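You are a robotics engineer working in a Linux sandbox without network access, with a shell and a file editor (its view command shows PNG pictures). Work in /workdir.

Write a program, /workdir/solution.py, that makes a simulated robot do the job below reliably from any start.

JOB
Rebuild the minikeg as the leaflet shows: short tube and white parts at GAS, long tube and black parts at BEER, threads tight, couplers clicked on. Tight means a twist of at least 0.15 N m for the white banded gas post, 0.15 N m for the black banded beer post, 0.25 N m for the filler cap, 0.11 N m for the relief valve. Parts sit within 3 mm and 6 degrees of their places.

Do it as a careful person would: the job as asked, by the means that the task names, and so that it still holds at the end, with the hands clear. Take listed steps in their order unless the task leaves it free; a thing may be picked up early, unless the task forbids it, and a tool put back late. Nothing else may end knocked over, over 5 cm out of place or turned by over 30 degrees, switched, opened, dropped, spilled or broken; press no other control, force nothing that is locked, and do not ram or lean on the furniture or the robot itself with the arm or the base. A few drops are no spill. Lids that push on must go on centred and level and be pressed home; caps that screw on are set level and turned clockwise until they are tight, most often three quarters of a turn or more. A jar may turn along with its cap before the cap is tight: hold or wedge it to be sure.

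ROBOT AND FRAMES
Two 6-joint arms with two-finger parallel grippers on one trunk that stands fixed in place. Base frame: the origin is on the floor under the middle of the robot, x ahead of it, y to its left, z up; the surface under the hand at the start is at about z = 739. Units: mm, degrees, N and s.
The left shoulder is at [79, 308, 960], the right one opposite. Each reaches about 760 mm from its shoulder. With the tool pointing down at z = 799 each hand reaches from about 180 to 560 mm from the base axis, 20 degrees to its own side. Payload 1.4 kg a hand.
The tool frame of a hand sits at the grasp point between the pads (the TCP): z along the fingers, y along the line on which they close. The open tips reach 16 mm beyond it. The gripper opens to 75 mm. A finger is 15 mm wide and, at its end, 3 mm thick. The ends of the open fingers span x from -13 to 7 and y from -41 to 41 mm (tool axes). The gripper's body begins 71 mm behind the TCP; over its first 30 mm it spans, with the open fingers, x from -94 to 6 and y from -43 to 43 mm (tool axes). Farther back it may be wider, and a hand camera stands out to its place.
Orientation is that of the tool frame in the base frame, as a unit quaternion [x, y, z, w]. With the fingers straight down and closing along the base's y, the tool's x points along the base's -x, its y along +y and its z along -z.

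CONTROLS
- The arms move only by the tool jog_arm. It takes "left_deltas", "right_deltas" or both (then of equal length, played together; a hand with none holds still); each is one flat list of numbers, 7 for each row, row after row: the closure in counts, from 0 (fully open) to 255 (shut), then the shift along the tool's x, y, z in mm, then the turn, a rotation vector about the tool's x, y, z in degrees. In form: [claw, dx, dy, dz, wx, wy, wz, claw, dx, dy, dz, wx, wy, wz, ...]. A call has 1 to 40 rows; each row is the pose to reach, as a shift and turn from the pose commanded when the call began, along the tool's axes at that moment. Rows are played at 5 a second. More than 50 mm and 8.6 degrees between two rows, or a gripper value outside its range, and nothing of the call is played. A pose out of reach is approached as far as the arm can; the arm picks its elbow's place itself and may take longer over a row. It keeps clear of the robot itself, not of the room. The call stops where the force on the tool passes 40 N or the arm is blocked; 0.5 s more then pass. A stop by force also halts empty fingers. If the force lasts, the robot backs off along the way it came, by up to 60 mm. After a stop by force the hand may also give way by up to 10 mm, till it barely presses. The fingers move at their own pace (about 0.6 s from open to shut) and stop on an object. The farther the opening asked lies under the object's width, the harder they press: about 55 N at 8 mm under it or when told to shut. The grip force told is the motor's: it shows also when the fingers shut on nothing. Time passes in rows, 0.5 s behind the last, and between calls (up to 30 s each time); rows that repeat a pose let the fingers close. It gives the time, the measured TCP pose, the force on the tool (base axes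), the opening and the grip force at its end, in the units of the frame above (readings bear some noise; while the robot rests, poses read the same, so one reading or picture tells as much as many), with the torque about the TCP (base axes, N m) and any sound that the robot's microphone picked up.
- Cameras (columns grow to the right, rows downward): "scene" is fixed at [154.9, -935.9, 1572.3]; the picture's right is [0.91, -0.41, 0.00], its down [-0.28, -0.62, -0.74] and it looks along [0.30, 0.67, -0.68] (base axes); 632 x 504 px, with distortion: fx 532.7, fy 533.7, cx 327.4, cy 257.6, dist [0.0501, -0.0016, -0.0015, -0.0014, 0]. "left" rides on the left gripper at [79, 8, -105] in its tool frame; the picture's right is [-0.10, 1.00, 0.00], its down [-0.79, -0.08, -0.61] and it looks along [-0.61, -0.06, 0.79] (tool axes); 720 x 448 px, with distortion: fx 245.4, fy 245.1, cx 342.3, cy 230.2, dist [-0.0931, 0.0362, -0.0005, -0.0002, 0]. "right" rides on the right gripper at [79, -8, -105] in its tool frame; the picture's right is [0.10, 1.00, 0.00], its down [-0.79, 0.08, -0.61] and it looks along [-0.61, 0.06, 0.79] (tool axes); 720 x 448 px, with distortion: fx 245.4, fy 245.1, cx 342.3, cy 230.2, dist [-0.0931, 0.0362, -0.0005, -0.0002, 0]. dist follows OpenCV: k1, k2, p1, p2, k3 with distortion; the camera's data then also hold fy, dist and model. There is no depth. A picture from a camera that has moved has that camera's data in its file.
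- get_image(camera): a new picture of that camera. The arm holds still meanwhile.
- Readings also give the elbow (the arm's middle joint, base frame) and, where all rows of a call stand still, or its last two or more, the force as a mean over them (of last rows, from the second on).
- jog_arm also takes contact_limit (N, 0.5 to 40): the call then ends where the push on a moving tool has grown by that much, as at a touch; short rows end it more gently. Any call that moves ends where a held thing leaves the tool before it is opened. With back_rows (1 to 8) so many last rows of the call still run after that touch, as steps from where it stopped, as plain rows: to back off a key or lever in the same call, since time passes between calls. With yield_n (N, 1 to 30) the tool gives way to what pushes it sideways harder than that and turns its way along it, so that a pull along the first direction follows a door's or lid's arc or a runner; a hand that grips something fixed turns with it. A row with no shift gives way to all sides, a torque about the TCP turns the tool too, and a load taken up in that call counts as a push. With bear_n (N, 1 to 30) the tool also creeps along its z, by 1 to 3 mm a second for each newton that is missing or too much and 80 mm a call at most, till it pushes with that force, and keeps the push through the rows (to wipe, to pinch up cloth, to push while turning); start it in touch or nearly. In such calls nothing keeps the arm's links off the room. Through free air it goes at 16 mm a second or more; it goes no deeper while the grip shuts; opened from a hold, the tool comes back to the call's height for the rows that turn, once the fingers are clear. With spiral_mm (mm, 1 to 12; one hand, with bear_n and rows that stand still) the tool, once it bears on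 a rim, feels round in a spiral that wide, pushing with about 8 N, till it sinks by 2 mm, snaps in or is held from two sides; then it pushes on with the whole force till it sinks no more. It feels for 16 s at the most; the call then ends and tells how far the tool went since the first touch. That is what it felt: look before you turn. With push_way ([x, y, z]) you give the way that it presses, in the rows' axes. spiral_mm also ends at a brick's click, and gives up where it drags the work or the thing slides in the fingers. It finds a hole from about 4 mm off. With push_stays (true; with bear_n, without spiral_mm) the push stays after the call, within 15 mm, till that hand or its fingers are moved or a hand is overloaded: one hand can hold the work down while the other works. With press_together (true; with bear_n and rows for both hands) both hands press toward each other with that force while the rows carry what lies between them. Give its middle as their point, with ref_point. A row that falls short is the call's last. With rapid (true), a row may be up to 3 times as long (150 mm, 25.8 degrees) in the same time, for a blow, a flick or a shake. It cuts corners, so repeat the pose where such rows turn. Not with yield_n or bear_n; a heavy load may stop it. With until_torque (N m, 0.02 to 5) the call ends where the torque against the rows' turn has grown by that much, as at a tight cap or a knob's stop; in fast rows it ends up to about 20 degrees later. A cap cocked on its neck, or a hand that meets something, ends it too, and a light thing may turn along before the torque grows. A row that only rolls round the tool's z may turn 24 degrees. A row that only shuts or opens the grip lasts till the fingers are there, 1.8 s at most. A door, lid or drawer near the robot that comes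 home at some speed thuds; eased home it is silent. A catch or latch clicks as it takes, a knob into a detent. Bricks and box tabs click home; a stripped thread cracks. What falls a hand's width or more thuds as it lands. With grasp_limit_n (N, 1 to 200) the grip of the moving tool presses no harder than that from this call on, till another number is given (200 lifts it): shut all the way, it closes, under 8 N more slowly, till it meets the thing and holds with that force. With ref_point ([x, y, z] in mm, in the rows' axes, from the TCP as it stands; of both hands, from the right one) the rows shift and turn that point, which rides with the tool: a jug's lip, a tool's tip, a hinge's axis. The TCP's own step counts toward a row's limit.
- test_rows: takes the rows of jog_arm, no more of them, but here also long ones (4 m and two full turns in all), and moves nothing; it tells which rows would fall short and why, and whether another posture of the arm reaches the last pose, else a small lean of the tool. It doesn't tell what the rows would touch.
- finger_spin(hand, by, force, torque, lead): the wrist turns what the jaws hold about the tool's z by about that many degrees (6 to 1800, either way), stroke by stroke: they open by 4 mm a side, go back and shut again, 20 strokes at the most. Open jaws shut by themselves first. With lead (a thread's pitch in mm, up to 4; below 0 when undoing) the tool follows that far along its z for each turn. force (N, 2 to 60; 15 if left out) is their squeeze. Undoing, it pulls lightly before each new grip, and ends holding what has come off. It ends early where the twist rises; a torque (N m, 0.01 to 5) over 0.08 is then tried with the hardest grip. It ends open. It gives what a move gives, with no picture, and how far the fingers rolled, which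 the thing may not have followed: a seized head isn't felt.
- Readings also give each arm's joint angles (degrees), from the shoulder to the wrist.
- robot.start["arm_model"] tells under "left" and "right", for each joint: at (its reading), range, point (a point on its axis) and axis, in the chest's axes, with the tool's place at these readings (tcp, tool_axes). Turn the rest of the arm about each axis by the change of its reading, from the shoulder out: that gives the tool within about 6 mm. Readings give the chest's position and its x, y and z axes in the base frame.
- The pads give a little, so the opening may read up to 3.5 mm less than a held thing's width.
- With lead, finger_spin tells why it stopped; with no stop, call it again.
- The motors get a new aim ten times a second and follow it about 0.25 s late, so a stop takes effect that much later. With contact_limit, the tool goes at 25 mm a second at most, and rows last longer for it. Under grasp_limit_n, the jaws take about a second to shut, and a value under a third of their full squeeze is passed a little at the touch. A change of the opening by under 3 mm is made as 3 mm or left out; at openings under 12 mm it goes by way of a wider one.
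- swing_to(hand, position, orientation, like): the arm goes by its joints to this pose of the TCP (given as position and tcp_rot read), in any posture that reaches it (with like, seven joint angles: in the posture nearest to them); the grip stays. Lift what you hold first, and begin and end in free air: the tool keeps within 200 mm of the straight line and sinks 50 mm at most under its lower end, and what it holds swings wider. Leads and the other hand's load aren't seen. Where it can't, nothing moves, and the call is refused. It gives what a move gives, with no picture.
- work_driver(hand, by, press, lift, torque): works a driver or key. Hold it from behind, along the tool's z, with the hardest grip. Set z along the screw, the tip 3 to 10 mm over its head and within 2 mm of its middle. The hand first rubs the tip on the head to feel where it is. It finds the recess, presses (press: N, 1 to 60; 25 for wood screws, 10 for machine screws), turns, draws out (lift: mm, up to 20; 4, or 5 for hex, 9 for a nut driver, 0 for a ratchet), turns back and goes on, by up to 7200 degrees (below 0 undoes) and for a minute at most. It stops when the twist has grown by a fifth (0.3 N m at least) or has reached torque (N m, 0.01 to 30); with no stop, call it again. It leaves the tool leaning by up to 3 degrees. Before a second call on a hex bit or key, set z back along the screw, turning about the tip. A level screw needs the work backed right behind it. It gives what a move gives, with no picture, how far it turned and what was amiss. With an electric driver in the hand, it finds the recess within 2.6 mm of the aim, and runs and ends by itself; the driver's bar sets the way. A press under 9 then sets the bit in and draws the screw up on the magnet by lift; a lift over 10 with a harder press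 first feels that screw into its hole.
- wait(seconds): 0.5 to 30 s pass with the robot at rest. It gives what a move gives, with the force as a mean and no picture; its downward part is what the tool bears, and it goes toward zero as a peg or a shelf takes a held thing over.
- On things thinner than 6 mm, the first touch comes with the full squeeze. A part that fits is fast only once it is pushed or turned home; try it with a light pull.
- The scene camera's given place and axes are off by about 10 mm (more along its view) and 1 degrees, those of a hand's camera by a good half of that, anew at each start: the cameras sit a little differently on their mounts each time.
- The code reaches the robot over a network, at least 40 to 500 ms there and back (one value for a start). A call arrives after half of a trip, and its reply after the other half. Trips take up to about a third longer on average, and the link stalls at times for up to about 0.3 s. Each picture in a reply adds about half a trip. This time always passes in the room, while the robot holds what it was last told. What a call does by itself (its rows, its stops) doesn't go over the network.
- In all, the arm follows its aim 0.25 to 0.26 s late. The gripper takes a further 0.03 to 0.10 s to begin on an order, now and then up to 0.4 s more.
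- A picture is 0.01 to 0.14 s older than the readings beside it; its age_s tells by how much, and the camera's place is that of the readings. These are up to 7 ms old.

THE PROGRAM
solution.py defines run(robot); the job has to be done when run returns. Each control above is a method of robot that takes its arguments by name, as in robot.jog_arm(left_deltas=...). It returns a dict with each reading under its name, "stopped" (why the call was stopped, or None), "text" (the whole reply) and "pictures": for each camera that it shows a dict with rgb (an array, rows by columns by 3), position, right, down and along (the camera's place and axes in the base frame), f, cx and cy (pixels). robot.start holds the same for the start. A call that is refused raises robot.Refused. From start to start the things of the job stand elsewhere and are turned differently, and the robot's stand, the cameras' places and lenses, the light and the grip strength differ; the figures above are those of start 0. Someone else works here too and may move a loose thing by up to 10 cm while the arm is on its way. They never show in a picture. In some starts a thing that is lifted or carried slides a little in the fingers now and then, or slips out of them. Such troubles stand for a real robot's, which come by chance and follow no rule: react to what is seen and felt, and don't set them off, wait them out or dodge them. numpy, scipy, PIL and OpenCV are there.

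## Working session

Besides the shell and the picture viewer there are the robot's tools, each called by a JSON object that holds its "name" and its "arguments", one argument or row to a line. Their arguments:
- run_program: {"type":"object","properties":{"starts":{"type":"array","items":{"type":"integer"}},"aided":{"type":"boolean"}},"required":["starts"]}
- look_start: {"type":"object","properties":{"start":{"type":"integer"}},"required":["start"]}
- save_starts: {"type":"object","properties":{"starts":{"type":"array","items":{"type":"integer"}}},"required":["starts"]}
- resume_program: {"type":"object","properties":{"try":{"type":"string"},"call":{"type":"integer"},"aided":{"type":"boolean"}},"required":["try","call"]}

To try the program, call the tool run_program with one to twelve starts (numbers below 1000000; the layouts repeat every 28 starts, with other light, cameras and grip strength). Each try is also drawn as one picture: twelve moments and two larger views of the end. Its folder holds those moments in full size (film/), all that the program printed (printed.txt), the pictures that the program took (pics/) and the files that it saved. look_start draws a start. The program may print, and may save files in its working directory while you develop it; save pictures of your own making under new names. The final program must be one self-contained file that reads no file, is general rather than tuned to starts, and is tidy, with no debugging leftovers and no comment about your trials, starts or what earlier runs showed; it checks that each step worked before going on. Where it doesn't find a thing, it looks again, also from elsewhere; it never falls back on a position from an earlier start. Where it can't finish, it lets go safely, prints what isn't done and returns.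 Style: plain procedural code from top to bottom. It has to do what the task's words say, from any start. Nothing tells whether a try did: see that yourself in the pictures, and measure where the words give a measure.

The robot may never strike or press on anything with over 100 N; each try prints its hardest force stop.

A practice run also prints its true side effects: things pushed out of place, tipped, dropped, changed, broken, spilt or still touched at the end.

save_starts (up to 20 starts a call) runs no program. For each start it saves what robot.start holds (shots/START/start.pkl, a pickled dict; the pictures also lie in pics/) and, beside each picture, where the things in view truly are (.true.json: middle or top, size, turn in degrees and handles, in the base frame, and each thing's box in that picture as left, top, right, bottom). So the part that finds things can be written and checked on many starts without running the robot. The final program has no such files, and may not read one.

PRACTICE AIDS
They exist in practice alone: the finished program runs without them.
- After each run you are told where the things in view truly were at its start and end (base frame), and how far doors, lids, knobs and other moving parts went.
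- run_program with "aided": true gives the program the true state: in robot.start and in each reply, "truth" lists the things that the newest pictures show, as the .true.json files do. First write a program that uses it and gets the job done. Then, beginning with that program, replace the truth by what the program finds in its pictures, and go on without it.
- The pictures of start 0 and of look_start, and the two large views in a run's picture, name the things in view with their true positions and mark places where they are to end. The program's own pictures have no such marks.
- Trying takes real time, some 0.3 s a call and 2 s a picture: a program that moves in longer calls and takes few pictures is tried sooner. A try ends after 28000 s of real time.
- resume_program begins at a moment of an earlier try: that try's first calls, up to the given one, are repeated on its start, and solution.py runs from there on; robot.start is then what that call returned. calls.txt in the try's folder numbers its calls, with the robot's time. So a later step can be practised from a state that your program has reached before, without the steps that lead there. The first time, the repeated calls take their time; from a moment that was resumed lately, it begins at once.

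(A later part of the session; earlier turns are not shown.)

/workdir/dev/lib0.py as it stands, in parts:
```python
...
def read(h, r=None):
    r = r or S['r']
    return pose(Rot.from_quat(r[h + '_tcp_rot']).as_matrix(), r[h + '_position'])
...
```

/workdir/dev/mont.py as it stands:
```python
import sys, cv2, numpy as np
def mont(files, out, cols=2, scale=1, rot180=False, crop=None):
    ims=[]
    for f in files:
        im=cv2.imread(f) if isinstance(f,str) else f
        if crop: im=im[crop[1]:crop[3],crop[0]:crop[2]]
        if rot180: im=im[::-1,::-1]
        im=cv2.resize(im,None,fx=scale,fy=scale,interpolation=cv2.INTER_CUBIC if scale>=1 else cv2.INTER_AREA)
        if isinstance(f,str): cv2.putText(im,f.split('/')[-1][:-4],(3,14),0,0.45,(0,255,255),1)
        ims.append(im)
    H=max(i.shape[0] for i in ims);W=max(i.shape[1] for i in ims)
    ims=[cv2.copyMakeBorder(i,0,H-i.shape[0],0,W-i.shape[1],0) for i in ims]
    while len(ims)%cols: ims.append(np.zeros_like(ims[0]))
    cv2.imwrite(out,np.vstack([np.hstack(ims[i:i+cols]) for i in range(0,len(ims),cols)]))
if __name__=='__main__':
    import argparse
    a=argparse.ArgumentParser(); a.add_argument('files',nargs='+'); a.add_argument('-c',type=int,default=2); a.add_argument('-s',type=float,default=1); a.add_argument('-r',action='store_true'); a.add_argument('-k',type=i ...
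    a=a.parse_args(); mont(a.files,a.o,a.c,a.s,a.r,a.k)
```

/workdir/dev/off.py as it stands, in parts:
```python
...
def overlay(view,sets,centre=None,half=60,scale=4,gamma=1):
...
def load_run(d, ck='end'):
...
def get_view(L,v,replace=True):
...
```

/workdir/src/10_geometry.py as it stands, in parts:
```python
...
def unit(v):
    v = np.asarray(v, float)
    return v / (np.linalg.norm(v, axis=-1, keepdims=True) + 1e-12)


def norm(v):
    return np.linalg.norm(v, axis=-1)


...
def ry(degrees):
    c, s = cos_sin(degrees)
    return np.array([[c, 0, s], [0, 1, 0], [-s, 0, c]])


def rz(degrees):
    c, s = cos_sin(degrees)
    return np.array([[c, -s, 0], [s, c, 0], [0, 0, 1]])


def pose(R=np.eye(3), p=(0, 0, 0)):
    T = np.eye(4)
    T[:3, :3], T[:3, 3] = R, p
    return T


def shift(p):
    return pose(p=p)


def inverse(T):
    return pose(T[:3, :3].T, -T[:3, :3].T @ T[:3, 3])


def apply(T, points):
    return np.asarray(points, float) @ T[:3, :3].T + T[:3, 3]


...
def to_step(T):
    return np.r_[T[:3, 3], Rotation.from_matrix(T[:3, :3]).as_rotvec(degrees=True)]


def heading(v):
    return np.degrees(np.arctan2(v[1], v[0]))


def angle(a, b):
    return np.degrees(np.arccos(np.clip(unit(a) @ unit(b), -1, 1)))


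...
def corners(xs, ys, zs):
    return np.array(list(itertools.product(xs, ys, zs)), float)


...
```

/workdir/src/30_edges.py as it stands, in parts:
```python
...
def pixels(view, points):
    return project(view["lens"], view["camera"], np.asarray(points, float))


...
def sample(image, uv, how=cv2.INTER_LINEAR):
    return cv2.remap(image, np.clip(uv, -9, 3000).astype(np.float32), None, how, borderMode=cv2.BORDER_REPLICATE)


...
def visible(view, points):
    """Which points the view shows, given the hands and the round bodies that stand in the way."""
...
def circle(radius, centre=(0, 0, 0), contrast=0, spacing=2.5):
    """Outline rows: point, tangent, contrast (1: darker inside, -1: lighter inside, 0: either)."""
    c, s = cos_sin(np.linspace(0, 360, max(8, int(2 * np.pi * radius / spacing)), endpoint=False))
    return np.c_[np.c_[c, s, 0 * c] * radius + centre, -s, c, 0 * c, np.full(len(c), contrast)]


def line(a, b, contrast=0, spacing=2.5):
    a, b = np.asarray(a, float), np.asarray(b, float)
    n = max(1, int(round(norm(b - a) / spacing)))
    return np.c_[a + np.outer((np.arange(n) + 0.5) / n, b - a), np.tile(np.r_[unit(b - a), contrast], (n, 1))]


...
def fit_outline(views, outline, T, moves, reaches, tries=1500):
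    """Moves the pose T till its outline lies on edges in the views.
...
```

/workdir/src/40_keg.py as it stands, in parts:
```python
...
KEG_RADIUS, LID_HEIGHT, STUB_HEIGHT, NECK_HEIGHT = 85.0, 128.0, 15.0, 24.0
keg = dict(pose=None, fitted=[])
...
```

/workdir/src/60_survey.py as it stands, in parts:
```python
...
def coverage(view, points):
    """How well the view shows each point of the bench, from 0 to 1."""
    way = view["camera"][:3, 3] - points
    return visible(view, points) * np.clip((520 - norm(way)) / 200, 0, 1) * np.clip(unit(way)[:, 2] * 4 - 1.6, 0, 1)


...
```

{"name": "run_program", "arguments": {
  "starts": [1,2,3,4,5,6,7,8,9,10,11,12],
  "aided": true
}}

```text
start 1: the program ran to its end; ended at 87 s after 65 calls; force stops 0; side effects: none; picture: runs/012_start1/film.png
truly, at the start (base frame, mm): minikeg middle [434.0, -54.0, 815.0], turned 49.0 degrees; short gas tube middle [603.0, 30.0, 765.0], turned 66.0 degrees; poppet valve middle [254.0, 35.0, 745.0], turned -14.0 degrees; long beer tube middle [595.0, 210.0, 810.0], turned -79.0 degrees; poppet valve middle [244.0, 102.0, 753.0], turned 23.0 degrees; sealing ring middle [250.0, 37.0, 743.0], turned 91.0 degrees; white banded gas post middle [272.0, 325.0, 752.0], turned -67.0 degrees; gas coupler middle [428.0, -236.0, 753.0], turned 158.0 degrees; black banded beer post middle [651.0, 319.0, 752.0], turned 64.0 degrees; beer coupler middle [522.0, -268.0, 753.0], turned 70.0 degrees; filler cap middle [328.0, -283.0, 753.0], turned -20.0 degrees; relief valve middle [475.0, 288.0, 750.0], turned 106.0 degrees; parts block middle [427.0, 195.0, 748.0], turned -90.0 degrees; tube rack middle [601.0, 179.0, 757.0], turned -79.0 degrees
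truly, at the end (base frame, mm): minikeg middle [434.0, -54.0, 815.0], turned 49.0 degrees; short gas tube middle [603.0, 30.0, 765.0], turned 66.0 degrees; long beer tube middle [595.0, 210.0, 810.0], turned -79.0 degrees; sealing ring middle [250.0, 37.0, 743.0], turned 91.0 degrees; white banded gas post middle [272.0, 325.0, 752.0], turned -67.0 degrees; gas coupler middle [428.0, -236.0, 753.0], turned 158.0 degrees; black banded beer post middle [651.0, 319.0, 752.0], turned 64.0 degrees; beer coupler middle [522.0, -268.0, 753.0], turned 70.0 degrees; filler cap middle [328.0, -283.0, 753.0], turned -20.0 degrees; relief valve middle [475.0, 288.0, 750.0], turned 106.0 degrees; parts block middle [427.0, 195.0, 748.0], turned -90.0 degrees
29 views; keg [425.34 -51.64 868.09]
cpu 6 real 124 calls 65

start 2: the program ran to its end; ended at 90 s after 67 calls; force stops 0; side effects: none; picture: runs/012_start2/film.png
truly, at the start (base frame, mm): minikeg middle [464.0, -161.0, 819.0], turned 51.0 degrees; short gas tube middle [583.0, 64.0, 769.0], turned 78.0 degrees; poppet valve middle [291.0, 6.0, 757.0], turned -29.0 degrees; long beer tube middle [683.0, 149.0, 814.0], turned -101.0 degrees; sealing ring middle [573.0, -537.0, 747.0], turned -44.0 degrees; white banded gas post middle [367.0, 53.0, 756.0], turned 88.0 degrees; gas coupler middle [441.0, -363.0, 757.0], turned 22.0 degrees; black banded beer post middle [317.0, -142.0, 756.0], turned 85.0 degrees; beer coupler middle [540.0, -404.0, 757.0], turned -67.0 degrees; filler cap middle [627.0, -340.0, 757.0], turned -14.0 degrees; relief valve middle [314.0, 53.0, 753.0], turned 8.0 degrees; parts block middle [486.0, 137.0, 752.0], turned -94.0 degrees
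truly, at the end (base frame, mm): minikeg middle [464.0, -161.0, 819.0], turned 51.0 degrees; poppet valve middle [291.0, 6.0, 757.0], turned -29.0 degrees; long beer tube middle [683.0, 149.0, 814.0], turned -101.0 degrees; sealing ring middle [573.0, -537.0, 747.0], turned -44.0 degrees; white banded gas post middle [367.0, 53.0, 756.0], turned 88.0 degrees; gas coupler middle [441.0, -363.0, 757.0], turned 22.0 degrees; black banded beer post middle [317.0, -142.0, 756.0], turned 85.0 degrees; beer coupler middle [540.0, -404.0, 757.0], turned -67.0 degrees; filler cap middle [627.0, -340.0, 757.0], turned -14.0 degrees; relief valve middle [314.0, 53.0, 753.0], turned 8.0 degrees
30 views; keg [ 462.72 -168.98  872.05]
cpu 7 real 124 calls 67

start 3: the program ran to its end; ended at 90 s after 67 calls; force stops 0; side effects: none; picture: runs/012_start3/film.png
truly, at the start (base frame, mm): minikeg middle [359.0, -60.0, 809.0], turned 154.0 degrees; short gas tube middle [537.0, 289.0, 759.0], turned -104.0 degrees; poppet valve middle [303.0, 336.0, 747.0], turned 35.0 degrees; long beer tube middle [458.0, 343.0, 804.0], turned -97.0 degrees; poppet valve middle [531.0, 254.0, 747.0], turned 120.0 degrees; sealing ring middle [426.0, -247.0, 737.0], turned -101.0 degrees; white banded gas post middle [194.0, 382.0, 746.0], turned -90.0 degrees; gas coupler middle [566.0, -103.0, 747.0], turned 143.0 degrees; black banded beer post middle [292.0, 174.0, 746.0], turned -83.0 degrees; beer coupler middle [579.0, -247.0, 747.0], turned -107.0 degrees; filler cap middle [409.0, -374.0, 747.0], turned 117.0 degrees; relief valve middle [234.0, 245.0, 744.0], turned 179.0 degrees; parts block middle [369.0, 237.0, 742.0], turned -90.0 degrees; tube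 rack middle [454.0, 312.0, 751.0], turned -97.0 degrees
truly, at the end (base frame, mm): minikeg middle [359.0, -60.0, 809.0], turned 154.0 degrees; short gas tube middle [537.0, 289.0, 759.0], turned -104.0 degrees; poppet valve middle [303.0, 336.0, 747.0], turned 35.0 degrees; long beer tube middle [458.0, 343.0, 804.0], turned -97.0 degrees; poppet valve middle [531.0, 254.0, 747.0], turned 120.0 degrees; sealing ring middle [426.0, -247.0, 737.0], turned -101.0 degrees; white banded gas post middle [194.0, 382.0, 746.0], turned -90.0 degrees; gas coupler middle [566.0, -103.0, 747.0], turned 143.0 degrees; black banded beer post middle [292.0, 174.0, 746.0], turned -83.0 degrees; beer coupler middle [579.0, -247.0, 747.0], turned -107.0 degrees; filler cap middle [409.0, -374.0, 747.0], turned 117.0 degrees; relief valve middle [234.0, 245.0, 744.0], turned 179.0 degrees; tube rack middle [454.0, 312.0, 751.0], turned -97.0 degrees; parts block middle [369.0, 237.0, 742.0], turned -90.0 degrees
30 views; keg [367.68 -53.6  861.56]
cpu 7 real 127 calls 67

start 4: the program ran to its end; ended at 93 s after 67 calls; force stops 0; side effects: none; picture: runs/012_start4/film.png
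truly, at the start (base frame, mm): minikeg middle [319.0, 79.0, 818.0], turned -178.0 degrees; short gas tube middle [587.0, 134.0, 768.0], turned 70.0 degrees; poppet valve middle [546.0, 57.0, 756.0], turned -76.0 degrees; long beer tube middle [473.0, 363.0, 813.0], turned -69.0 degrees; poppet valve middle [576.0, 70.0, 756.0], turned 87.0 degrees; sealing ring middle [255.0, -87.0, 746.0], turned 152.0 degrees; white banded gas post middle [447.0, 153.0, 755.0], turned -133.0 degrees; gas coupler middle [435.0, -174.0, 756.0], turned -6.0 degrees; black banded beer post middle [187.0, 10.0, 755.0], turned -20.0 degrees; beer coupler middle [371.0, -296.0, 756.0], turned -163.0 degrees; filler cap middle [348.0, -189.0, 756.0], turned -153.0 degrees; relief valve middle [300.0, -77.0, 753.0], turned -157.0 degrees; parts block middle [366.0, 288.0, 751.0], turned -89.0 degrees; tube rack middle [484.0, 333.0, 760.0], turned -69.0 degrees
truly, at the end (base frame, mm): minikeg middle [319.0, 79.0, 818.0], turned -178.0 degrees; short gas tube middle [587.0, 134.0, 768.0], turned 70.0 degrees; poppet valve middle [546.0, 57.0, 756.0], turned -76.0 degrees; long beer tube middle [473.0, 363.0, 813.0], turned -69.0 degrees; poppet valve middle [576.0, 70.0, 756.0], turned 87.0 degrees; sealing ring middle [255.0, -87.0, 746.0], turned 152.0 degrees; white banded gas post middle [447.0, 153.0, 755.0], turned -133.0 degrees; gas coupler middle [435.0, -174.0, 756.0], turned -6.0 degrees; black banded beer post middle [187.0, 10.0, 755.0], turned -20.0 degrees; beer coupler middle [371.0, -296.0, 756.0], turned -163.0 degrees; filler cap middle [348.0, -189.0, 756.0], turned -153.0 degrees; relief valve middle [300.0, -77.0, 753.0], turned -157.0 degrees; parts block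 middle [366.0, 288.0, 751.0], turned -89.0 degrees; tube rack middle [484.0, 333.0, 760.0], turned -69.0 degrees
30 views; keg [314.71  83.12 872.4 ]
cpu 6 real 128 calls 67

start 5: the program ran to its end; ended at 87 s after 67 calls; force stops 0; side effects: none; picture: runs/012_start5/film.png
truly, at the start (base frame, mm): minikeg middle [380.0, 2.0, 823.0], turned 90.0 degrees; short gas tube middle [454.0, 134.0, 773.0], turned 111.0 degrees; poppet valve middle [263.0, 358.0, 761.0], turned -27.0 degrees; long beer tube middle [476.0, 338.0, 818.0], turned -81.0 degrees; poppet valve middle [503.0, 182.0, 761.0], turned -93.0 degrees; sealing ring middle [398.0, -270.0, 751.0], turned 54.0 degrees; white banded gas post middle [558.0, 210.0, 760.0], turned -2.0 degrees; gas coupler middle [445.0, -184.0, 761.0], turned -5.0 degrees; black banded beer post middle [294.0, 132.0, 760.0], turned 149.0 degrees; beer coupler middle [593.0, -337.0, 761.0], turned 33.0 degrees; filler cap middle [571.0, -37.0, 761.0], turned -42.0 degrees; relief valve middle [580.0, 38.0, 758.0], turned -159.0 degrees; parts block middle [392.0, 265.0, 756.0], turned -85.0 degrees; tube rack middle [482.0, 307.0, 765.0], turned -81.0 degrees
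truly, at the end (base frame, mm): minikeg middle [380.0, 2.0, 823.0], turned 90.0 degrees; short gas tube middle [454.0, 134.0, 773.0], turned 111.0 degrees; poppet valve middle [263.0, 358.0, 761.0], turned -27.0 degrees; long beer tube middle [476.0, 338.0, 818.0], turned -81.0 degrees; poppet valve middle [503.0, 182.0, 761.0], turned -93.0 degrees; sealing ring middle [398.0, -270.0, 751.0], turned 54.0 degrees; white banded gas post middle [558.0, 210.0, 760.0], turned -2.0 degrees; gas coupler middle [445.0, -184.0, 761.0], turned -5.0 degrees; black banded beer post middle [294.0, 132.0, 760.0], turned 149.0 degrees; beer coupler middle [593.0, -337.0, 761.0], turned 33.0 degrees; filler cap middle [571.0, -37.0, 761.0], turned -42.0 degrees; relief valve middle [580.0, 38.0, 758.0], turned -159.0 degrees; parts block middle [392.0, 265.0, 756.0], turned -85.0 degrees; tube rack middle [482.0, 307.0, 765.0], turned -81.0 degrees
30 views; keg [375.23  -1.69 878.07]
cpu 6 real 110 calls 67

start 6: the program ran to its end; ended at 115 s after 69 calls; force stops 0; side effects: none; picture: runs/012_start6/film.png
truly, at the start (base frame, mm): minikeg middle [344.0, -79.0, 812.0], turned 111.0 degrees; short gas tube middle [570.0, 8.0, 762.0], turned 16.0 degrees; poppet valve middle [486.0, -11.0, 749.0], turned -137.0 degrees; long beer tube middle [478.0, 216.0, 807.0], turned -89.0 degrees; poppet valve middle [270.0, 286.0, 749.0], turned 18.0 degrees; sealing ring middle [247.0, -296.0, 740.0], turned 80.0 degrees; white banded gas post middle [626.0, 195.0, 748.0], turned 25.0 degrees; gas coupler middle [541.0, -96.0, 749.0], turned 36.0 degrees; black banded beer post middle [401.0, 335.0, 748.0], turned -53.0 degrees; beer coupler middle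 [414.0, -350.0, 749.0], turned -12.0 degrees; filler cap middle [416.0, -424.0, 750.0], turned -83.0 degrees; relief valve middle [200.0, 252.0, 746.0], turned -6.0 degrees; parts block middle [368.0, 180.0, 745.0], turned -91.0 degrees; tube rack middle [479.0, 184.0, 754.0], turned -89.0 degrees
truly, at the end (base frame, mm): minikeg middle [344.0, -79.0, 812.0], turned 111.0 degrees; short gas tube middle [570.0, 8.0, 762.0], turned 16.0 degrees; long beer tube middle [478.0, 216.0, 807.0], turned -89.0 degrees; poppet valve middle [270.0, 286.0, 749.0], turned 18.0 degrees; sealing ring middle [247.0, -296.0, 740.0], turned 80.0 degrees; white banded gas post middle [626.0, 195.0, 748.0], turned 25.0 degrees; gas coupler middle [541.0, -96.0, 749.0], turned 36.0 degrees; black banded beer post middle [401.0, 335.0, 748.0], turned -53.0 degrees; beer coupler middle [414.0, -350.0, 749.0], turned -12.0 degrees; filler cap middle [416.0, -424.0, 750.0], turned -83.0 degrees; relief valve middle [200.0, 252.0, 746.0], turned -6.0 degrees; parts block middle [368.0, 180.0, 745.0], turned -91.0 degrees; tube rack middle [479.0, 184.0, 754.0], turned -89.0 degrees
31 views; keg [331.12 -77.93 865.6 ]
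cpu 6 real 129 calls 69

start 7: the program ran to its end; ended at 87 s after 69 calls; force stops 0; side effects: none; picture: runs/012_start7/film.png
truly, at the start (base frame, mm): minikeg middle [315.0, -117.0, 813.0], turned 99.0 degrees; short gas tube middle [558.0, 132.0, 763.0], turned -54.0 degrees; poppet valve middle [180.0, -55.0, 751.0], turned 39.0 degrees; long beer tube middle [478.0, 225.0, 808.0], turned -88.0 degrees; poppet valve middle [235.0, 33.0, 751.0], turned -165.0 degrees; sealing ring middle [247.0, -273.0, 741.0], turned -3.0 degrees; white banded gas post middle [256.0, 189.0, 750.0], turned 112.0 degrees; gas coupler middle [466.0, -261.0, 751.0], turned 141.0 degrees; black banded beer post middle [528.0, -57.0, 750.0], turned -79.0 degrees; beer coupler middle [329.0, -464.0, 751.0], turned 178.0 degrees; filler cap middle [331.0, -359.0, 751.0], turned -99.0 degrees; relief valve middle [463.0, -56.0, 748.0], turned 25.0 degrees; parts block middle [370.0, 129.0, 746.0], turned -90.0 degrees; tube rack middle [479.0, 193.0, 755.0], turned -88.0 degrees; leaflet middle [675.0, -296.0, 870.0], turned -88.0 degrees
truly, at the end (base frame, mm): minikeg middle [315.0, -117.0, 813.0], turned 99.0 degrees; short gas tube middle [558.0, 132.0, 763.0], turned -54.0 degrees; poppet valve middle [180.0, -55.0, 751.0], turned 39.0 degrees; long beer tube middle [478.0, 225.0, 808.0], turned -88.0 degrees; poppet valve middle [235.0, 33.0, 751.0], turned -165.0 degrees; sealing ring middle [247.0, -273.0, 741.0], turned -3.0 degrees; white banded gas post middle [256.0, 189.0, 750.0], turned 112.0 degrees; gas coupler middle [466.0, -261.0, 751.0], turned 141.0 degrees; black banded beer post middle [528.0, -57.0, 750.0], turned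 -79.0 degrees; beer coupler middle [329.0, -464.0, 751.0], turned 178.0 degrees; filler cap middle [331.0, -359.0, 751.0], turned -99.0 degrees
31 views; keg [ 323.23 -121.53  866.77]
cpu 7 real 126 calls 69

start 8: the program ran to its end; ended at 93 s after 67 calls; force stops 0; side effects: none; picture: runs/012_start8/film.png
truly, at the start (base frame, mm): minikeg middle [388.0, -68.0, 814.0], turned -90.0 degrees; short gas tube middle [504.0, 126.0, 764.0], turned -141.0 degrees; poppet valve middle [411.0, 168.0, 752.0], turned -67.0 degrees; long beer tube middle [468.0, 285.0, 809.0], turned -85.0 degrees; poppet valve middle [463.0, 63.0, 752.0], turned 142.0 degrees; sealing ring middle [222.0, -229.0, 742.0], turned 130.0 degrees; white banded gas post middle [200.0, 62.0, 751.0], turned -29.0 degrees; gas coupler middle [478.0, -232.0, 752.0], turned -24.0 degrees; black banded beer post middle [320.0, 346.0, 751.0], turned 81.0 degrees; beer coupler middle [331.0, -453.0, 752.0], turned -55.0 degrees; filler cap middle [327.0, -301.0, 752.0], turned -42.0 degrees; relief valve middle [518.0, 62.0, 748.0], turned 154.0 degrees; parts block middle [365.0, 223.0, 747.0], turned -95.0 degrees; tube rack middle [471.0, 253.0, 756.0], turned -85.0 degrees; leaflet middle [622.0, -394.0, 871.0], turned -96.0 degrees
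truly, at the end (base frame, mm): minikeg middle [388.0, -68.0, 814.0], turned -90.0 degrees; short gas tube middle [504.0, 126.0, 764.0], turned -141.0 degrees; poppet valve middle [411.0, 168.0, 752.0], turned -67.0 degrees; long beer tube middle [468.0, 285.0, 809.0], turned -85.0 degrees; poppet valve middle [463.0, 63.0, 752.0], turned 142.0 degrees; sealing ring middle [222.0, -229.0, 742.0], turned 130.0 degrees; white banded gas post middle [200.0, 62.0, 751.0], turned -29.0 degrees; gas coupler middle [478.0, -232.0, 752.0], turned -24.0 degrees; black banded beer post middle [320.0, 346.0, 751.0], turned 81.0 degrees; beer coupler middle [331.0, -453.0, 752.0], turned -55.0 degrees; filler cap middle [327.0, -301.0, 752.0], turned -42.0 degrees; relief valve middle [518.0, 62.0, 748.0], turned 154.0 degrees; parts block middle [365.0, 223.0, 747.0], turned -95.0 degrees; tube rack middle [471.0, 253.0, 756.0], turned -85.0 degrees; leaflet middle [622.0, -394.0, 871.0], turned -96.0 degrees
30 views; keg [387.33 -58.42 870.21]
cpu 7 real 118 calls 67

start 9: the program ran to its end; ended at 104 s after 65 calls; force stops 0; side effects: none; picture: runs/012_start9/film.png
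truly, at the start (base frame, mm): minikeg middle [388.0, -60.0, 811.0], turned 84.0 degrees; short gas tube middle [687.0, 81.0, 761.0], turned -46.0 degrees; poppet valve middle [462.0, 276.0, 749.0], turned -155.0 degrees; long beer tube middle [539.0, 216.0, 806.0], turned -103.0 degrees; poppet valve middle [621.0, 119.0, 749.0], turned 127.0 degrees; sealing ring middle [320.0, -245.0, 739.0], turned 64.0 degrees; white banded gas post middle [287.0, 87.0, 748.0], turned -31.0 degrees; gas coupler middle [584.0, -111.0, 749.0], turned 148.0 degrees; black banded beer post middle [282.0, 251.0, 748.0], turned -20.0 degrees; beer coupler middle [534.0, -298.0, 749.0], turned 160.0 degrees; filler cap middle [578.0, -203.0, 749.0], turned 59.0 degrees; relief valve middle [598.0, 66.0, 745.0], turned 46.0 degrees; parts block middle [434.0, 184.0, 744.0], turned -88.0 degrees; tube rack middle [531.0, 185.0, 753.0], turned -103.0 degrees
truly, at the end (base frame, mm): minikeg middle [388.0, -60.0, 811.0], turned 84.0 degrees; short gas tube middle [687.0, 81.0, 761.0], turned -46.0 degrees; poppet valve middle [462.0, 276.0, 749.0], turned -155.0 degrees; long beer tube middle [539.0, 216.0, 806.0], turned -103.0 degrees; poppet valve middle [621.0, 119.0, 749.0], turned 127.0 degrees; sealing ring middle [320.0, -245.0, 739.0], turned 64.0 degrees; white banded gas post middle [287.0, 87.0, 748.0], turned -31.0 degrees; gas coupler middle [584.0, -111.0, 749.0], turned 148.0 degrees; black banded beer post middle [282.0, 251.0, 748.0], turned -20.0 degrees; beer coupler middle [534.0, -298.0, 749.0], turned 160.0 degrees; filler cap middle [578.0, -203.0, 749.0], turned 59.0 degrees; relief valve middle [598.0, 66.0, 745.0], turned 46.0 degrees; parts block middle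 [434.0, 184.0, 744.0], turned -88.0 degrees
29 views; keg [377.67 -66.02 866.02]
cpu 6 real 129 calls 65

start 10: the program ran to its end; ended at 98 s after 65 calls; force stops 0; side effects: none; picture: runs/012_start10/film.png
truly, at the start (base frame, mm): minikeg middle [414.0, -147.0, 817.0], turned 162.0 degrees; short gas tube middle [563.0, 1.0, 767.0], turned -124.0 degrees; poppet valve middle [393.0, -1.0, 755.0], turned -98.0 degrees; long beer tube middle [445.0, 134.0, 812.0], turned -97.0 degrees; poppet valve middle [159.0, -70.0, 755.0], turned -22.0 degrees; sealing ring middle [184.0, -393.0, 745.0], turned -26.0 degrees; white banded gas post middle [245.0, 54.0, 754.0], turned 0.0 degrees; gas coupler middle [349.0, -378.0, 755.0], turned -20.0 degrees; black banded beer post middle [153.0, -130.0, 754.0], turned 115.0 degrees; beer coupler middle [441.0, -433.0, 755.0], turned -164.0 degrees; filler cap middle [249.0, -196.0, 755.0], turned 117.0 degrees; relief valve middle [310.0, 115.0, 752.0], turned -124.0 degrees; parts block middle [355.0, 102.0, 750.0], turned -96.0 degrees; tube rack middle [442.0, 102.0, 759.0], turned -97.0 degrees; leaflet middle [627.0, -483.0, 874.0], turned -96.0 degrees
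truly, at the end (base frame, mm): minikeg middle [414.0, -147.0, 817.0], turned 162.0 degrees; short gas tube middle [563.0, 1.0, 767.0], turned -124.0 degrees; poppet valve middle [393.0, -1.0, 755.0], turned -98.0 degrees; long beer tube middle [445.0, 134.0, 812.0], turned -97.0 degrees; sealing ring middle [184.0, -393.0, 745.0], turned -26.0 degrees; white banded gas post middle [245.0, 54.0, 754.0], turned 0.0 degrees; gas coupler middle [349.0, -378.0, 755.0], turned -20.0 degrees; beer coupler middle [441.0, -433.0, 755.0], turned -164.0 degrees; filler cap middle [249.0, -196.0, 755.0], turned 117.0 degrees; relief valve middle [310.0, 115.0, 752.0], turned -124.0 degrees; leaflet middle [627.0, -483.0, 874.0], turned -96.0 degrees
29 views; keg [ 415.54 -142.57  871.7 ]
cpu 6 real 129 calls 65

start 11: the program ran to its end; ended at 87 s after 65 calls; force stops 0; side effects: none; picture: runs/012_start11/film.png
truly, at the start (base frame, mm): minikeg middle [412.0, -186.0, 820.0], turned -22.0 degrees; short gas tube middle [685.0, -44.0, 770.0], turned -4.0 degrees; poppet valve middle [622.0, -134.0, 758.0], turned 40.0 degrees; long beer tube middle [731.0, 71.0, 815.0], turned -79.0 degrees; poppet valve middle [677.0, -74.0, 758.0], turned -8.0 degrees; sealing ring middle [516.0, -587.0, 748.0], turned 122.0 degrees; white banded gas post middle [479.0, -28.0, 757.0], turned 78.0 degrees; gas coupler middle [555.0, -255.0, 758.0], turned 100.0 degrees; black banded beer post middle [390.0, 118.0, 757.0], turned -149.0 degrees; beer coupler middle [444.0, -439.0, 758.0], turned 111.0 degrees; filler cap middle [530.0, -460.0, 758.0], turned 138.0 degrees; relief valve middle [568.0, 122.0, 754.0], turned -38.0 degrees; parts block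 middle [517.0, 87.0, 753.0], turned -97.0 degrees
truly, at the end (base frame, mm): minikeg middle [412.0, -186.0, 820.0], turned -22.0 degrees; short gas tube middle [685.0, -44.0, 770.0], turned -4.0 degrees; poppet valve middle [622.0, -134.0, 758.0], turned 40.0 degrees; long beer tube middle [731.0, 71.0, 815.0], turned -79.0 degrees; poppet valve middle [677.0, -74.0, 758.0], turned -8.0 degrees; sealing ring middle [516.0, -587.0, 748.0], turned 122.0 degrees; gas coupler middle [555.0, -255.0, 758.0], turned 100.0 degrees; black banded beer post middle [390.0, 118.0, 757.0], turned -149.0 degrees; beer coupler middle [444.0, -439.0, 758.0], turned 111.0 degrees; filler cap middle [530.0, -460.0, 758.0], turned 138.0 degrees; relief valve middle [568.0, 122.0, 754.0], turned -38.0 degrees
29 views; keg [ 400.71 -178.35  877.88]
cpu 7 real 126 calls 65

start 12: the program ran to its end; ended at 84 s after 67 calls; force stops 0; side effects: none; picture: runs/012_start12/film.png
truly, at the start (base frame, mm): minikeg middle [397.0, -38.0, 811.0], turned 170.0 degrees; short gas tube middle [438.0, 77.0, 761.0], turned 150.0 degrees; poppet valve middle [592.0, 61.0, 748.0], turned -133.0 degrees; long beer tube middle [716.0, 241.0, 806.0], turned -114.0 degrees; poppet valve middle [380.0, 99.0, 748.0], turned -112.0 degrees; sealing ring middle [346.0, -360.0, 739.0], turned 51.0 degrees; white banded gas post middle [591.0, -32.0, 747.0], turned -20.0 degrees; gas coupler middle [496.0, -262.0, 748.0], turned -40.0 degrees; black banded beer post middle [398.0, 241.0, 747.0], turned -58.0 degrees; beer coupler middle [457.0, -392.0, 748.0], turned 70.0 degrees; filler cap middle [366.0, -248.0, 749.0], turned -149.0 degrees; relief valve middle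 [458.0, 366.0, 745.0], turned 54.0 degrees; parts block middle [487.0, 221.0, 744.0], turned -96.0 degrees
truly, at the end (base frame, mm): minikeg middle [397.0, -38.0, 811.0], turned 170.0 degrees; short gas tube middle [438.0, 77.0, 761.0], turned 150.0 degrees; poppet valve middle [592.0, 61.0, 748.0], turned -133.0 degrees; long beer tube middle [716.0, 241.0, 806.0], turned -114.0 degrees; poppet valve middle [380.0, 99.0, 748.0], turned -112.0 degrees; sealing ring middle [346.0, -360.0, 739.0], turned 51.0 degrees; white banded gas post middle [591.0, -32.0, 747.0], turned -20.0 degrees; gas coupler middle [496.0, -262.0, 748.0], turned -40.0 degrees; black banded beer post middle [398.0, 241.0, 747.0], turned -58.0 degrees; beer coupler middle [457.0, -392.0, 748.0], turned 70.0 degrees; filler cap middle [366.0, -248.0, 749.0], turned -149.0 degrees; relief valve middle [458.0, 366.0, 745.0], turned 54.0 degrees; parts block middle [487.0, 221.0, 744.0], turned -96.0 degrees
30 views; keg [387.74 -42.24 863.75]
cpu 6 real 121 calls 67
```

```bash
cd /workdir && cat >> dev/off.py <<'E'
def run_truth(L):
    th={}
    for c in L['calls']:
        for t in c['r'].get('truth') or []: th[t['name'],tuple(t['centre'])]=t
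    return list(th.values())
def truth_frame(th):
    k=[t for t in th if t['name']=='minikeg'][0]
    return keg['pose']@inverse(pose(rz(k['yaw']),np.array(k['centre'])+[0,0,LID_HEIGHT-76]))
E
cat > dev/s2.py <<'E'
exec(open('/workdir/dev/off.py').read())
best={}
for s in range(1,13):
    L=load_run('012_start%d'%s); th=run_truth(L); F=truth_frame(th)
    print(s,to_step(F))
    V=[get_view(L,v) for v in L['views'][3:-1]]
    for t in th:
        if t['name'] not in ('filler cap','relief valve','sealing ring','white banded gas post','tube rack','gas coupler'): continue
        c=apply(F,t['centre'])
        for v in V:
            if visible(v,c+corners((-20,20),(-20,20),[0])).all():
                sc=norm(pixels(v,c+v['camera'][:3,0])-pixels(v,c)); el=unit(v['camera'][:3,3]-c)[2]
                h=int(max(t['size'])*.7*sc)
                im=cv2.resize(overlay(v,[c[None],(c+rz(t['yaw'])[:,0]*np.arange(18,24)[:,None])],c,h,4),(200,200))
                best.setdefault(t['name'],[]).append((sc*(1.6-el) if t['tilt']<45 else sc*el,s,im))
ims=[]
for n,b in best.items():
    b.sort(key=lambda x:-x[0]); u={}
    for x in b: u.setdefault(x[1],x[2])
    ims+=list(u.values())[:7]
mont(ims,'tmp/a.png',7)
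E
OMP_NUM_THREADS=1 python3 dev/s2.py
```

```text
1 [-9.44 -4.39  1.09  0.    0.    0.89]
2 [ 1.44 -0.33  1.05  0.    0.   -0.95]
3 [7.9  1.54 0.56 0.   0.   0.78]
4 [-2.86 -1.44  2.4   0.    0.    1.  ]
5 [-4.75  2.38  3.07  0.    0.   -0.92]
6 [-13.82  -3.17   1.6    0.     0.     0.71]
7 [11.22  3.23  1.77  0.    0.   -1.42]
8 [-1.85  2.51  4.21  0.    0.    1.04]
9 [-9.78 -2.59  3.02  0.    0.   -0.51]
10 [-0.59 -1.73  2.7   0.    0.    0.85]
11 [-16.27  -3.8    5.88   0.     0.     1.58]
12 [-8.71  1.08  0.75  0.    0.   -0.77]
```

View /workdir/tmp/a.png

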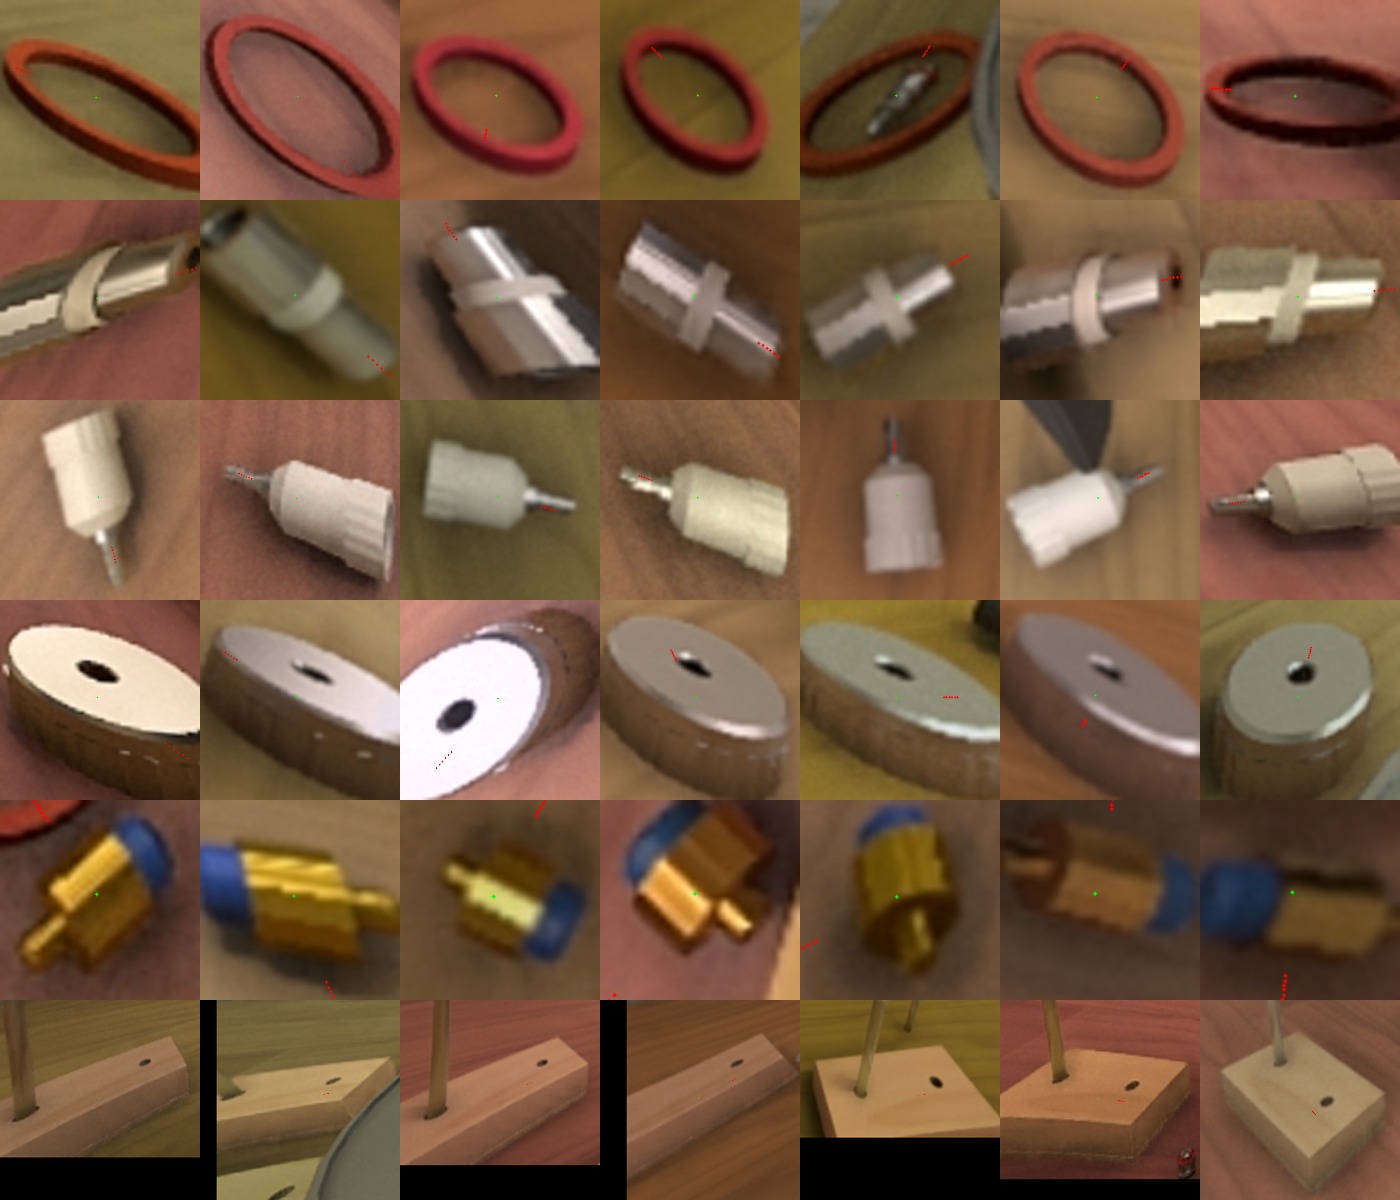

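```bash
cd /workdir && cat > src/45_parts.py <<'E'

# ---------------------------------------------------------------- the parts' shapes

BENCH, STEEL, WHITE, BLACK, RED, BLUE, BRASS = range(7)


def tube_profile(length):
    return [(0, 3, STEEL), (0, 4, STEEL), (length - 2, 4, STEEL), (length - 2, 7, STEEL), (length, 7, STEEL), (length, 3.2, BLACK)]


def post_profile(colour):
    return [(0, 10, STEEL), (0, 12.8, STEEL), (21, 12.8, colour), (21, 12.4, colour), (25, 12.4, colour), (25, 8.5, STEEL),
            (39.5, 8.5, STEEL), (41, 7.3, STEEL), (41, 3, BLACK)]


def coupler_profile(colour):
    return [(0, 10, colour), (0, 15, colour), (10, 15, colour), (10, 13.5, colour), (32, 13.5, colour), (39, 8, colour),
            (39, 5, STEEL), (43, 5, STEEL), (43, 3.5, STEEL), (60, 3.3, STEEL), (60, 2, BLACK)]


# Each part is turned round its z axis and mounted with z up. Rows: z, radius, and the material from there to the next row.
PROFILES = {kind: np.array(rows, float) for kind, rows in {
    "short tube": tube_profile(52), "long tube": tube_profile(130),
    "poppet": [(0, 0, STEEL), (0, 2, STEEL), (8, 2, STEEL), (8, 5.3, STEEL), (19, 5.3, RED), (23, 5.5, RED), (24, 2.2, WHITE),
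               (27, 2.2, WHITE), (27, 0, WHITE)],
    "gas post": post_profile(WHITE), "beer post": post_profile(BLACK),
    "ring": [(0, 22.5, RED), (0, 27.3, RED), (8, 27.3, RED), (8, 22.5, RED), (0, 22.5, BENCH)],
    "cap": [(0, 22, STEEL), (0, 26.8, STEEL), (22, 26.8, STEEL), (26, 26, STEEL), (28, 24, STEEL), (28, 5, BLACK)],
    "valve": [(0, 0, BRASS), (0, 2.7, BRASS), (9, 2.7, BRASS), (9, 10.2, BRASS), (23, 10.2, BRASS), (23, 8, BLUE), (30, 8, BLUE), (30, 0, BLUE)],
    "gas coupler": coupler_profile(WHITE), "beer coupler": coupler_profile(BLACK)}.items()}


def length_of(kind):
    return PROFILES[kind][:, 0].max()


def radius_of(kind):
    return PROFILES[kind][:, 1].max()


def middle_of(kind, T):
    return apply(T, Z * length_of(kind) / 2)


def bounds(kind, T):
    return T @ shift(Z * length_of(kind) / 2), (radius_of(kind), length_of(kind) / 2)


def skin(kind, spacing):
    """Points all over the part's surface, each with its material."""
    rows = []
    for (z0, r0, material), (z1, r1, _) in zip(PROFILES[kind], np.vstack([PROFILES[kind][1:], PROFILES[kind][-1] * [1, 0, 1]])):
        for z, r in np.linspace((z0, r0), (z1, r1), int(np.hypot(z1 - z0, r1 - r0) / spacing) + 1, endpoint=False):
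            rows.append(circle(r, Z * z, material, spacing)[:, [0, 1, 2, 6]])
    rows = np.vstack(rows)
    return rows[rows[:, 3] != BENCH]


def balls_of(kind, T):
    points = apply(T, skin(kind, 7)[:, :3])
    return np.c_[points, np.zeros(len(points))]


def part_outline(kind):
    """Gives the function that tells the part's outline as seen from an eye in its own frame."""
    z, r, material = PROFILES[kind].T
    normals = unit(np.c_[np.diff(z), -np.diff(r)])
    spacing = 1.0 + radius_of(kind) / 20
    rims = [circle(radius, Z * height, 0, spacing) for height, radius in zip(z, r)]
    hollow = r[0] + 0.3 if material[-1] == BENCH else -1

    def outline(eye):
        def facing(points, k):
            way = eye - points
            return normals[k, 0] * (unit(points[:, :2]) * way[:, :2]).sum(1) + normals[k, 1] * way[:, 2] > 0

        rows = []
        for k, rim in enumerate(rims):
            sides = [facing(rim[:, :3], j) for j in (k - 1, k) if 0 <= j < len(normals)]
            if r[k] > 0:
                rows.append(rim[np.any(sides, axis=0)])
        for k, (out, up) in enumerate(normals):
            cosine = (r[k] - up * (eye[2] - z[k]) / max(out, 1e-6)) / (norm(eye[:2]) + 1e-6)
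            for side in (-1, 1) if out > 0.1 and abs(cosine) < 1 else ():
                way = rz(heading(eye) + side * np.degrees(np.arccos(cosine)))[:, 0]
                rows.append(line(way * r[k] + Z * z[k], way * r[k + 1] + Z * z[k + 1], 0, spacing))
        rows = np.vstack(rows)
        share = (z - rows[:, 2:3]) / (eye[2] - rows[:, 2:3] + 1e-9)
        passing = norm(rows[:, None, :2] + share[..., None] * (eye[:2] - rows[:, None, :2]))
        return rows[~((share > -1e-9) & (passing < r - 0.3) & (passing > hollow) & (share > 1e-9)).any(1)]
    return outline
E
cat >> dev/off.py <<'E'
KIND={'short gas tube':'short tube','long beer tube':'long tube','poppet valve':'poppet','white banded gas post':'gas post','black banded beer post':'beer post','sealing ring':'ring','filler cap':'cap','relief valve':'valve','gas coupler':'gas coupler','beer coupler':'beer coupler'}
def truth_pose(t,F,yaw=None):
    R=rz(t['yaw'] if yaw is None else yaw)@ry(t['tilt'])
    return F@pose(R,t['centre'])@shift(-Z*length_of(KIND[t['name']])/2)
E
cat > dev/s3.py <<'E'
exec(open('/workdir/dev/off.py').read())
acc={}
S=8
for s in range(0,13):
    L=load_run('012_start%d'%s if s else '011_start0'); th=run_truth(L); F=truth_frame(th)
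    V=[get_view(L,v) for v in L['views'][3:-1]]
    for t in th:
        if t['name'] not in KIND: continue
        k=KIND[t['name']]; c=apply(F,t['centre'])
        vs=[v for v in V if coverage(v,c+corners((-20,20),(-20,20),[0])).min()>0.2]
        if len(vs)<2: continue
        o=part_outline(k); M=np.diag([2,2,2,2,2,0.])[:5]
        T=truth_pose(t,F)
        if t['tilt']>45 and k in('valve','poppet','short tube'):
            T=max([fit_outline(vs[:4],o,truth_pose(t,F,y),M*[1,1,1,3,1,1],(4,2),200) for y in range(0,360,20)],key=lambda f:f['match'])['pose']
        f=fit_outline(vs,o,T,M,(4,2,1.5))
        for v in vs:
            g=fit_outline([v],o,f['pose'],M[:3]*.3,(1.5,1.5)); T=g['pose']
            e=apply(inverse(T),v['camera'][:3,3]); side=unit(np.cross(Z,e)); an=angle(e-Z*length_of(k)/2,Z)
            Lk=length_of(k); Rk=radius_of(k)
            zs=np.arange(Lk+4,max(-4,Lk-66),-1/S); rs=np.arange(-Rk-4,Rk+4,1/S)
            if k in('ring','cap'): continue
            if abs(an-90)>(14 if t['tilt']>45 else 60): continue
            P=zs[:,None,None]*Z+rs[None,:,None]*side
            im=sample(v['rgb'],pixels(v,apply(T,P)),cv2.INTER_CUBIC)
            gm=np.sqrt((cv2.Sobel(im,-1,1,0)**2+cv2.Sobel(im,-1,0,1)**2).sum(2)); gm=gm/(gm+20)
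            acc.setdefault((k,t['tilt']>45),[]).append(np.dstack([im,gm*255]))
ims=[]
for (k,ly),a in acc.items():
    print(k,ly,len(a)); a=np.mean(a,0); Lk=length_of(k); Rk=radius_of(k)
    im=a[...,2::-1].copy(); h=im.shape[1]//2; im[:,h:]=((a[...,3]+a[:,::-1,3])/2)[:,h:,None]*1.3
    im=np.clip(im,0,255).astype(np.uint8)
    for sg in(-1,1): cv2.polylines(im,[np.rint(np.c_[Rk+4+sg*PROFILES[k][:,1],Lk+4-PROFILES[k][:,0]]*S).astype(np.int32)],0,(0,255,0))
    ims.append(im)
mont(ims,'tmp/a.png',5)
E
OMP_NUM_THREADS=1 python3 dev/s3.py
```

```text
short tube True 2
poppet False 81
long tube False 36
beer post True 24
beer coupler True 24
short tube False 49
poppet True 2
gas post True 17
gas coupler True 17
valve True 15
```

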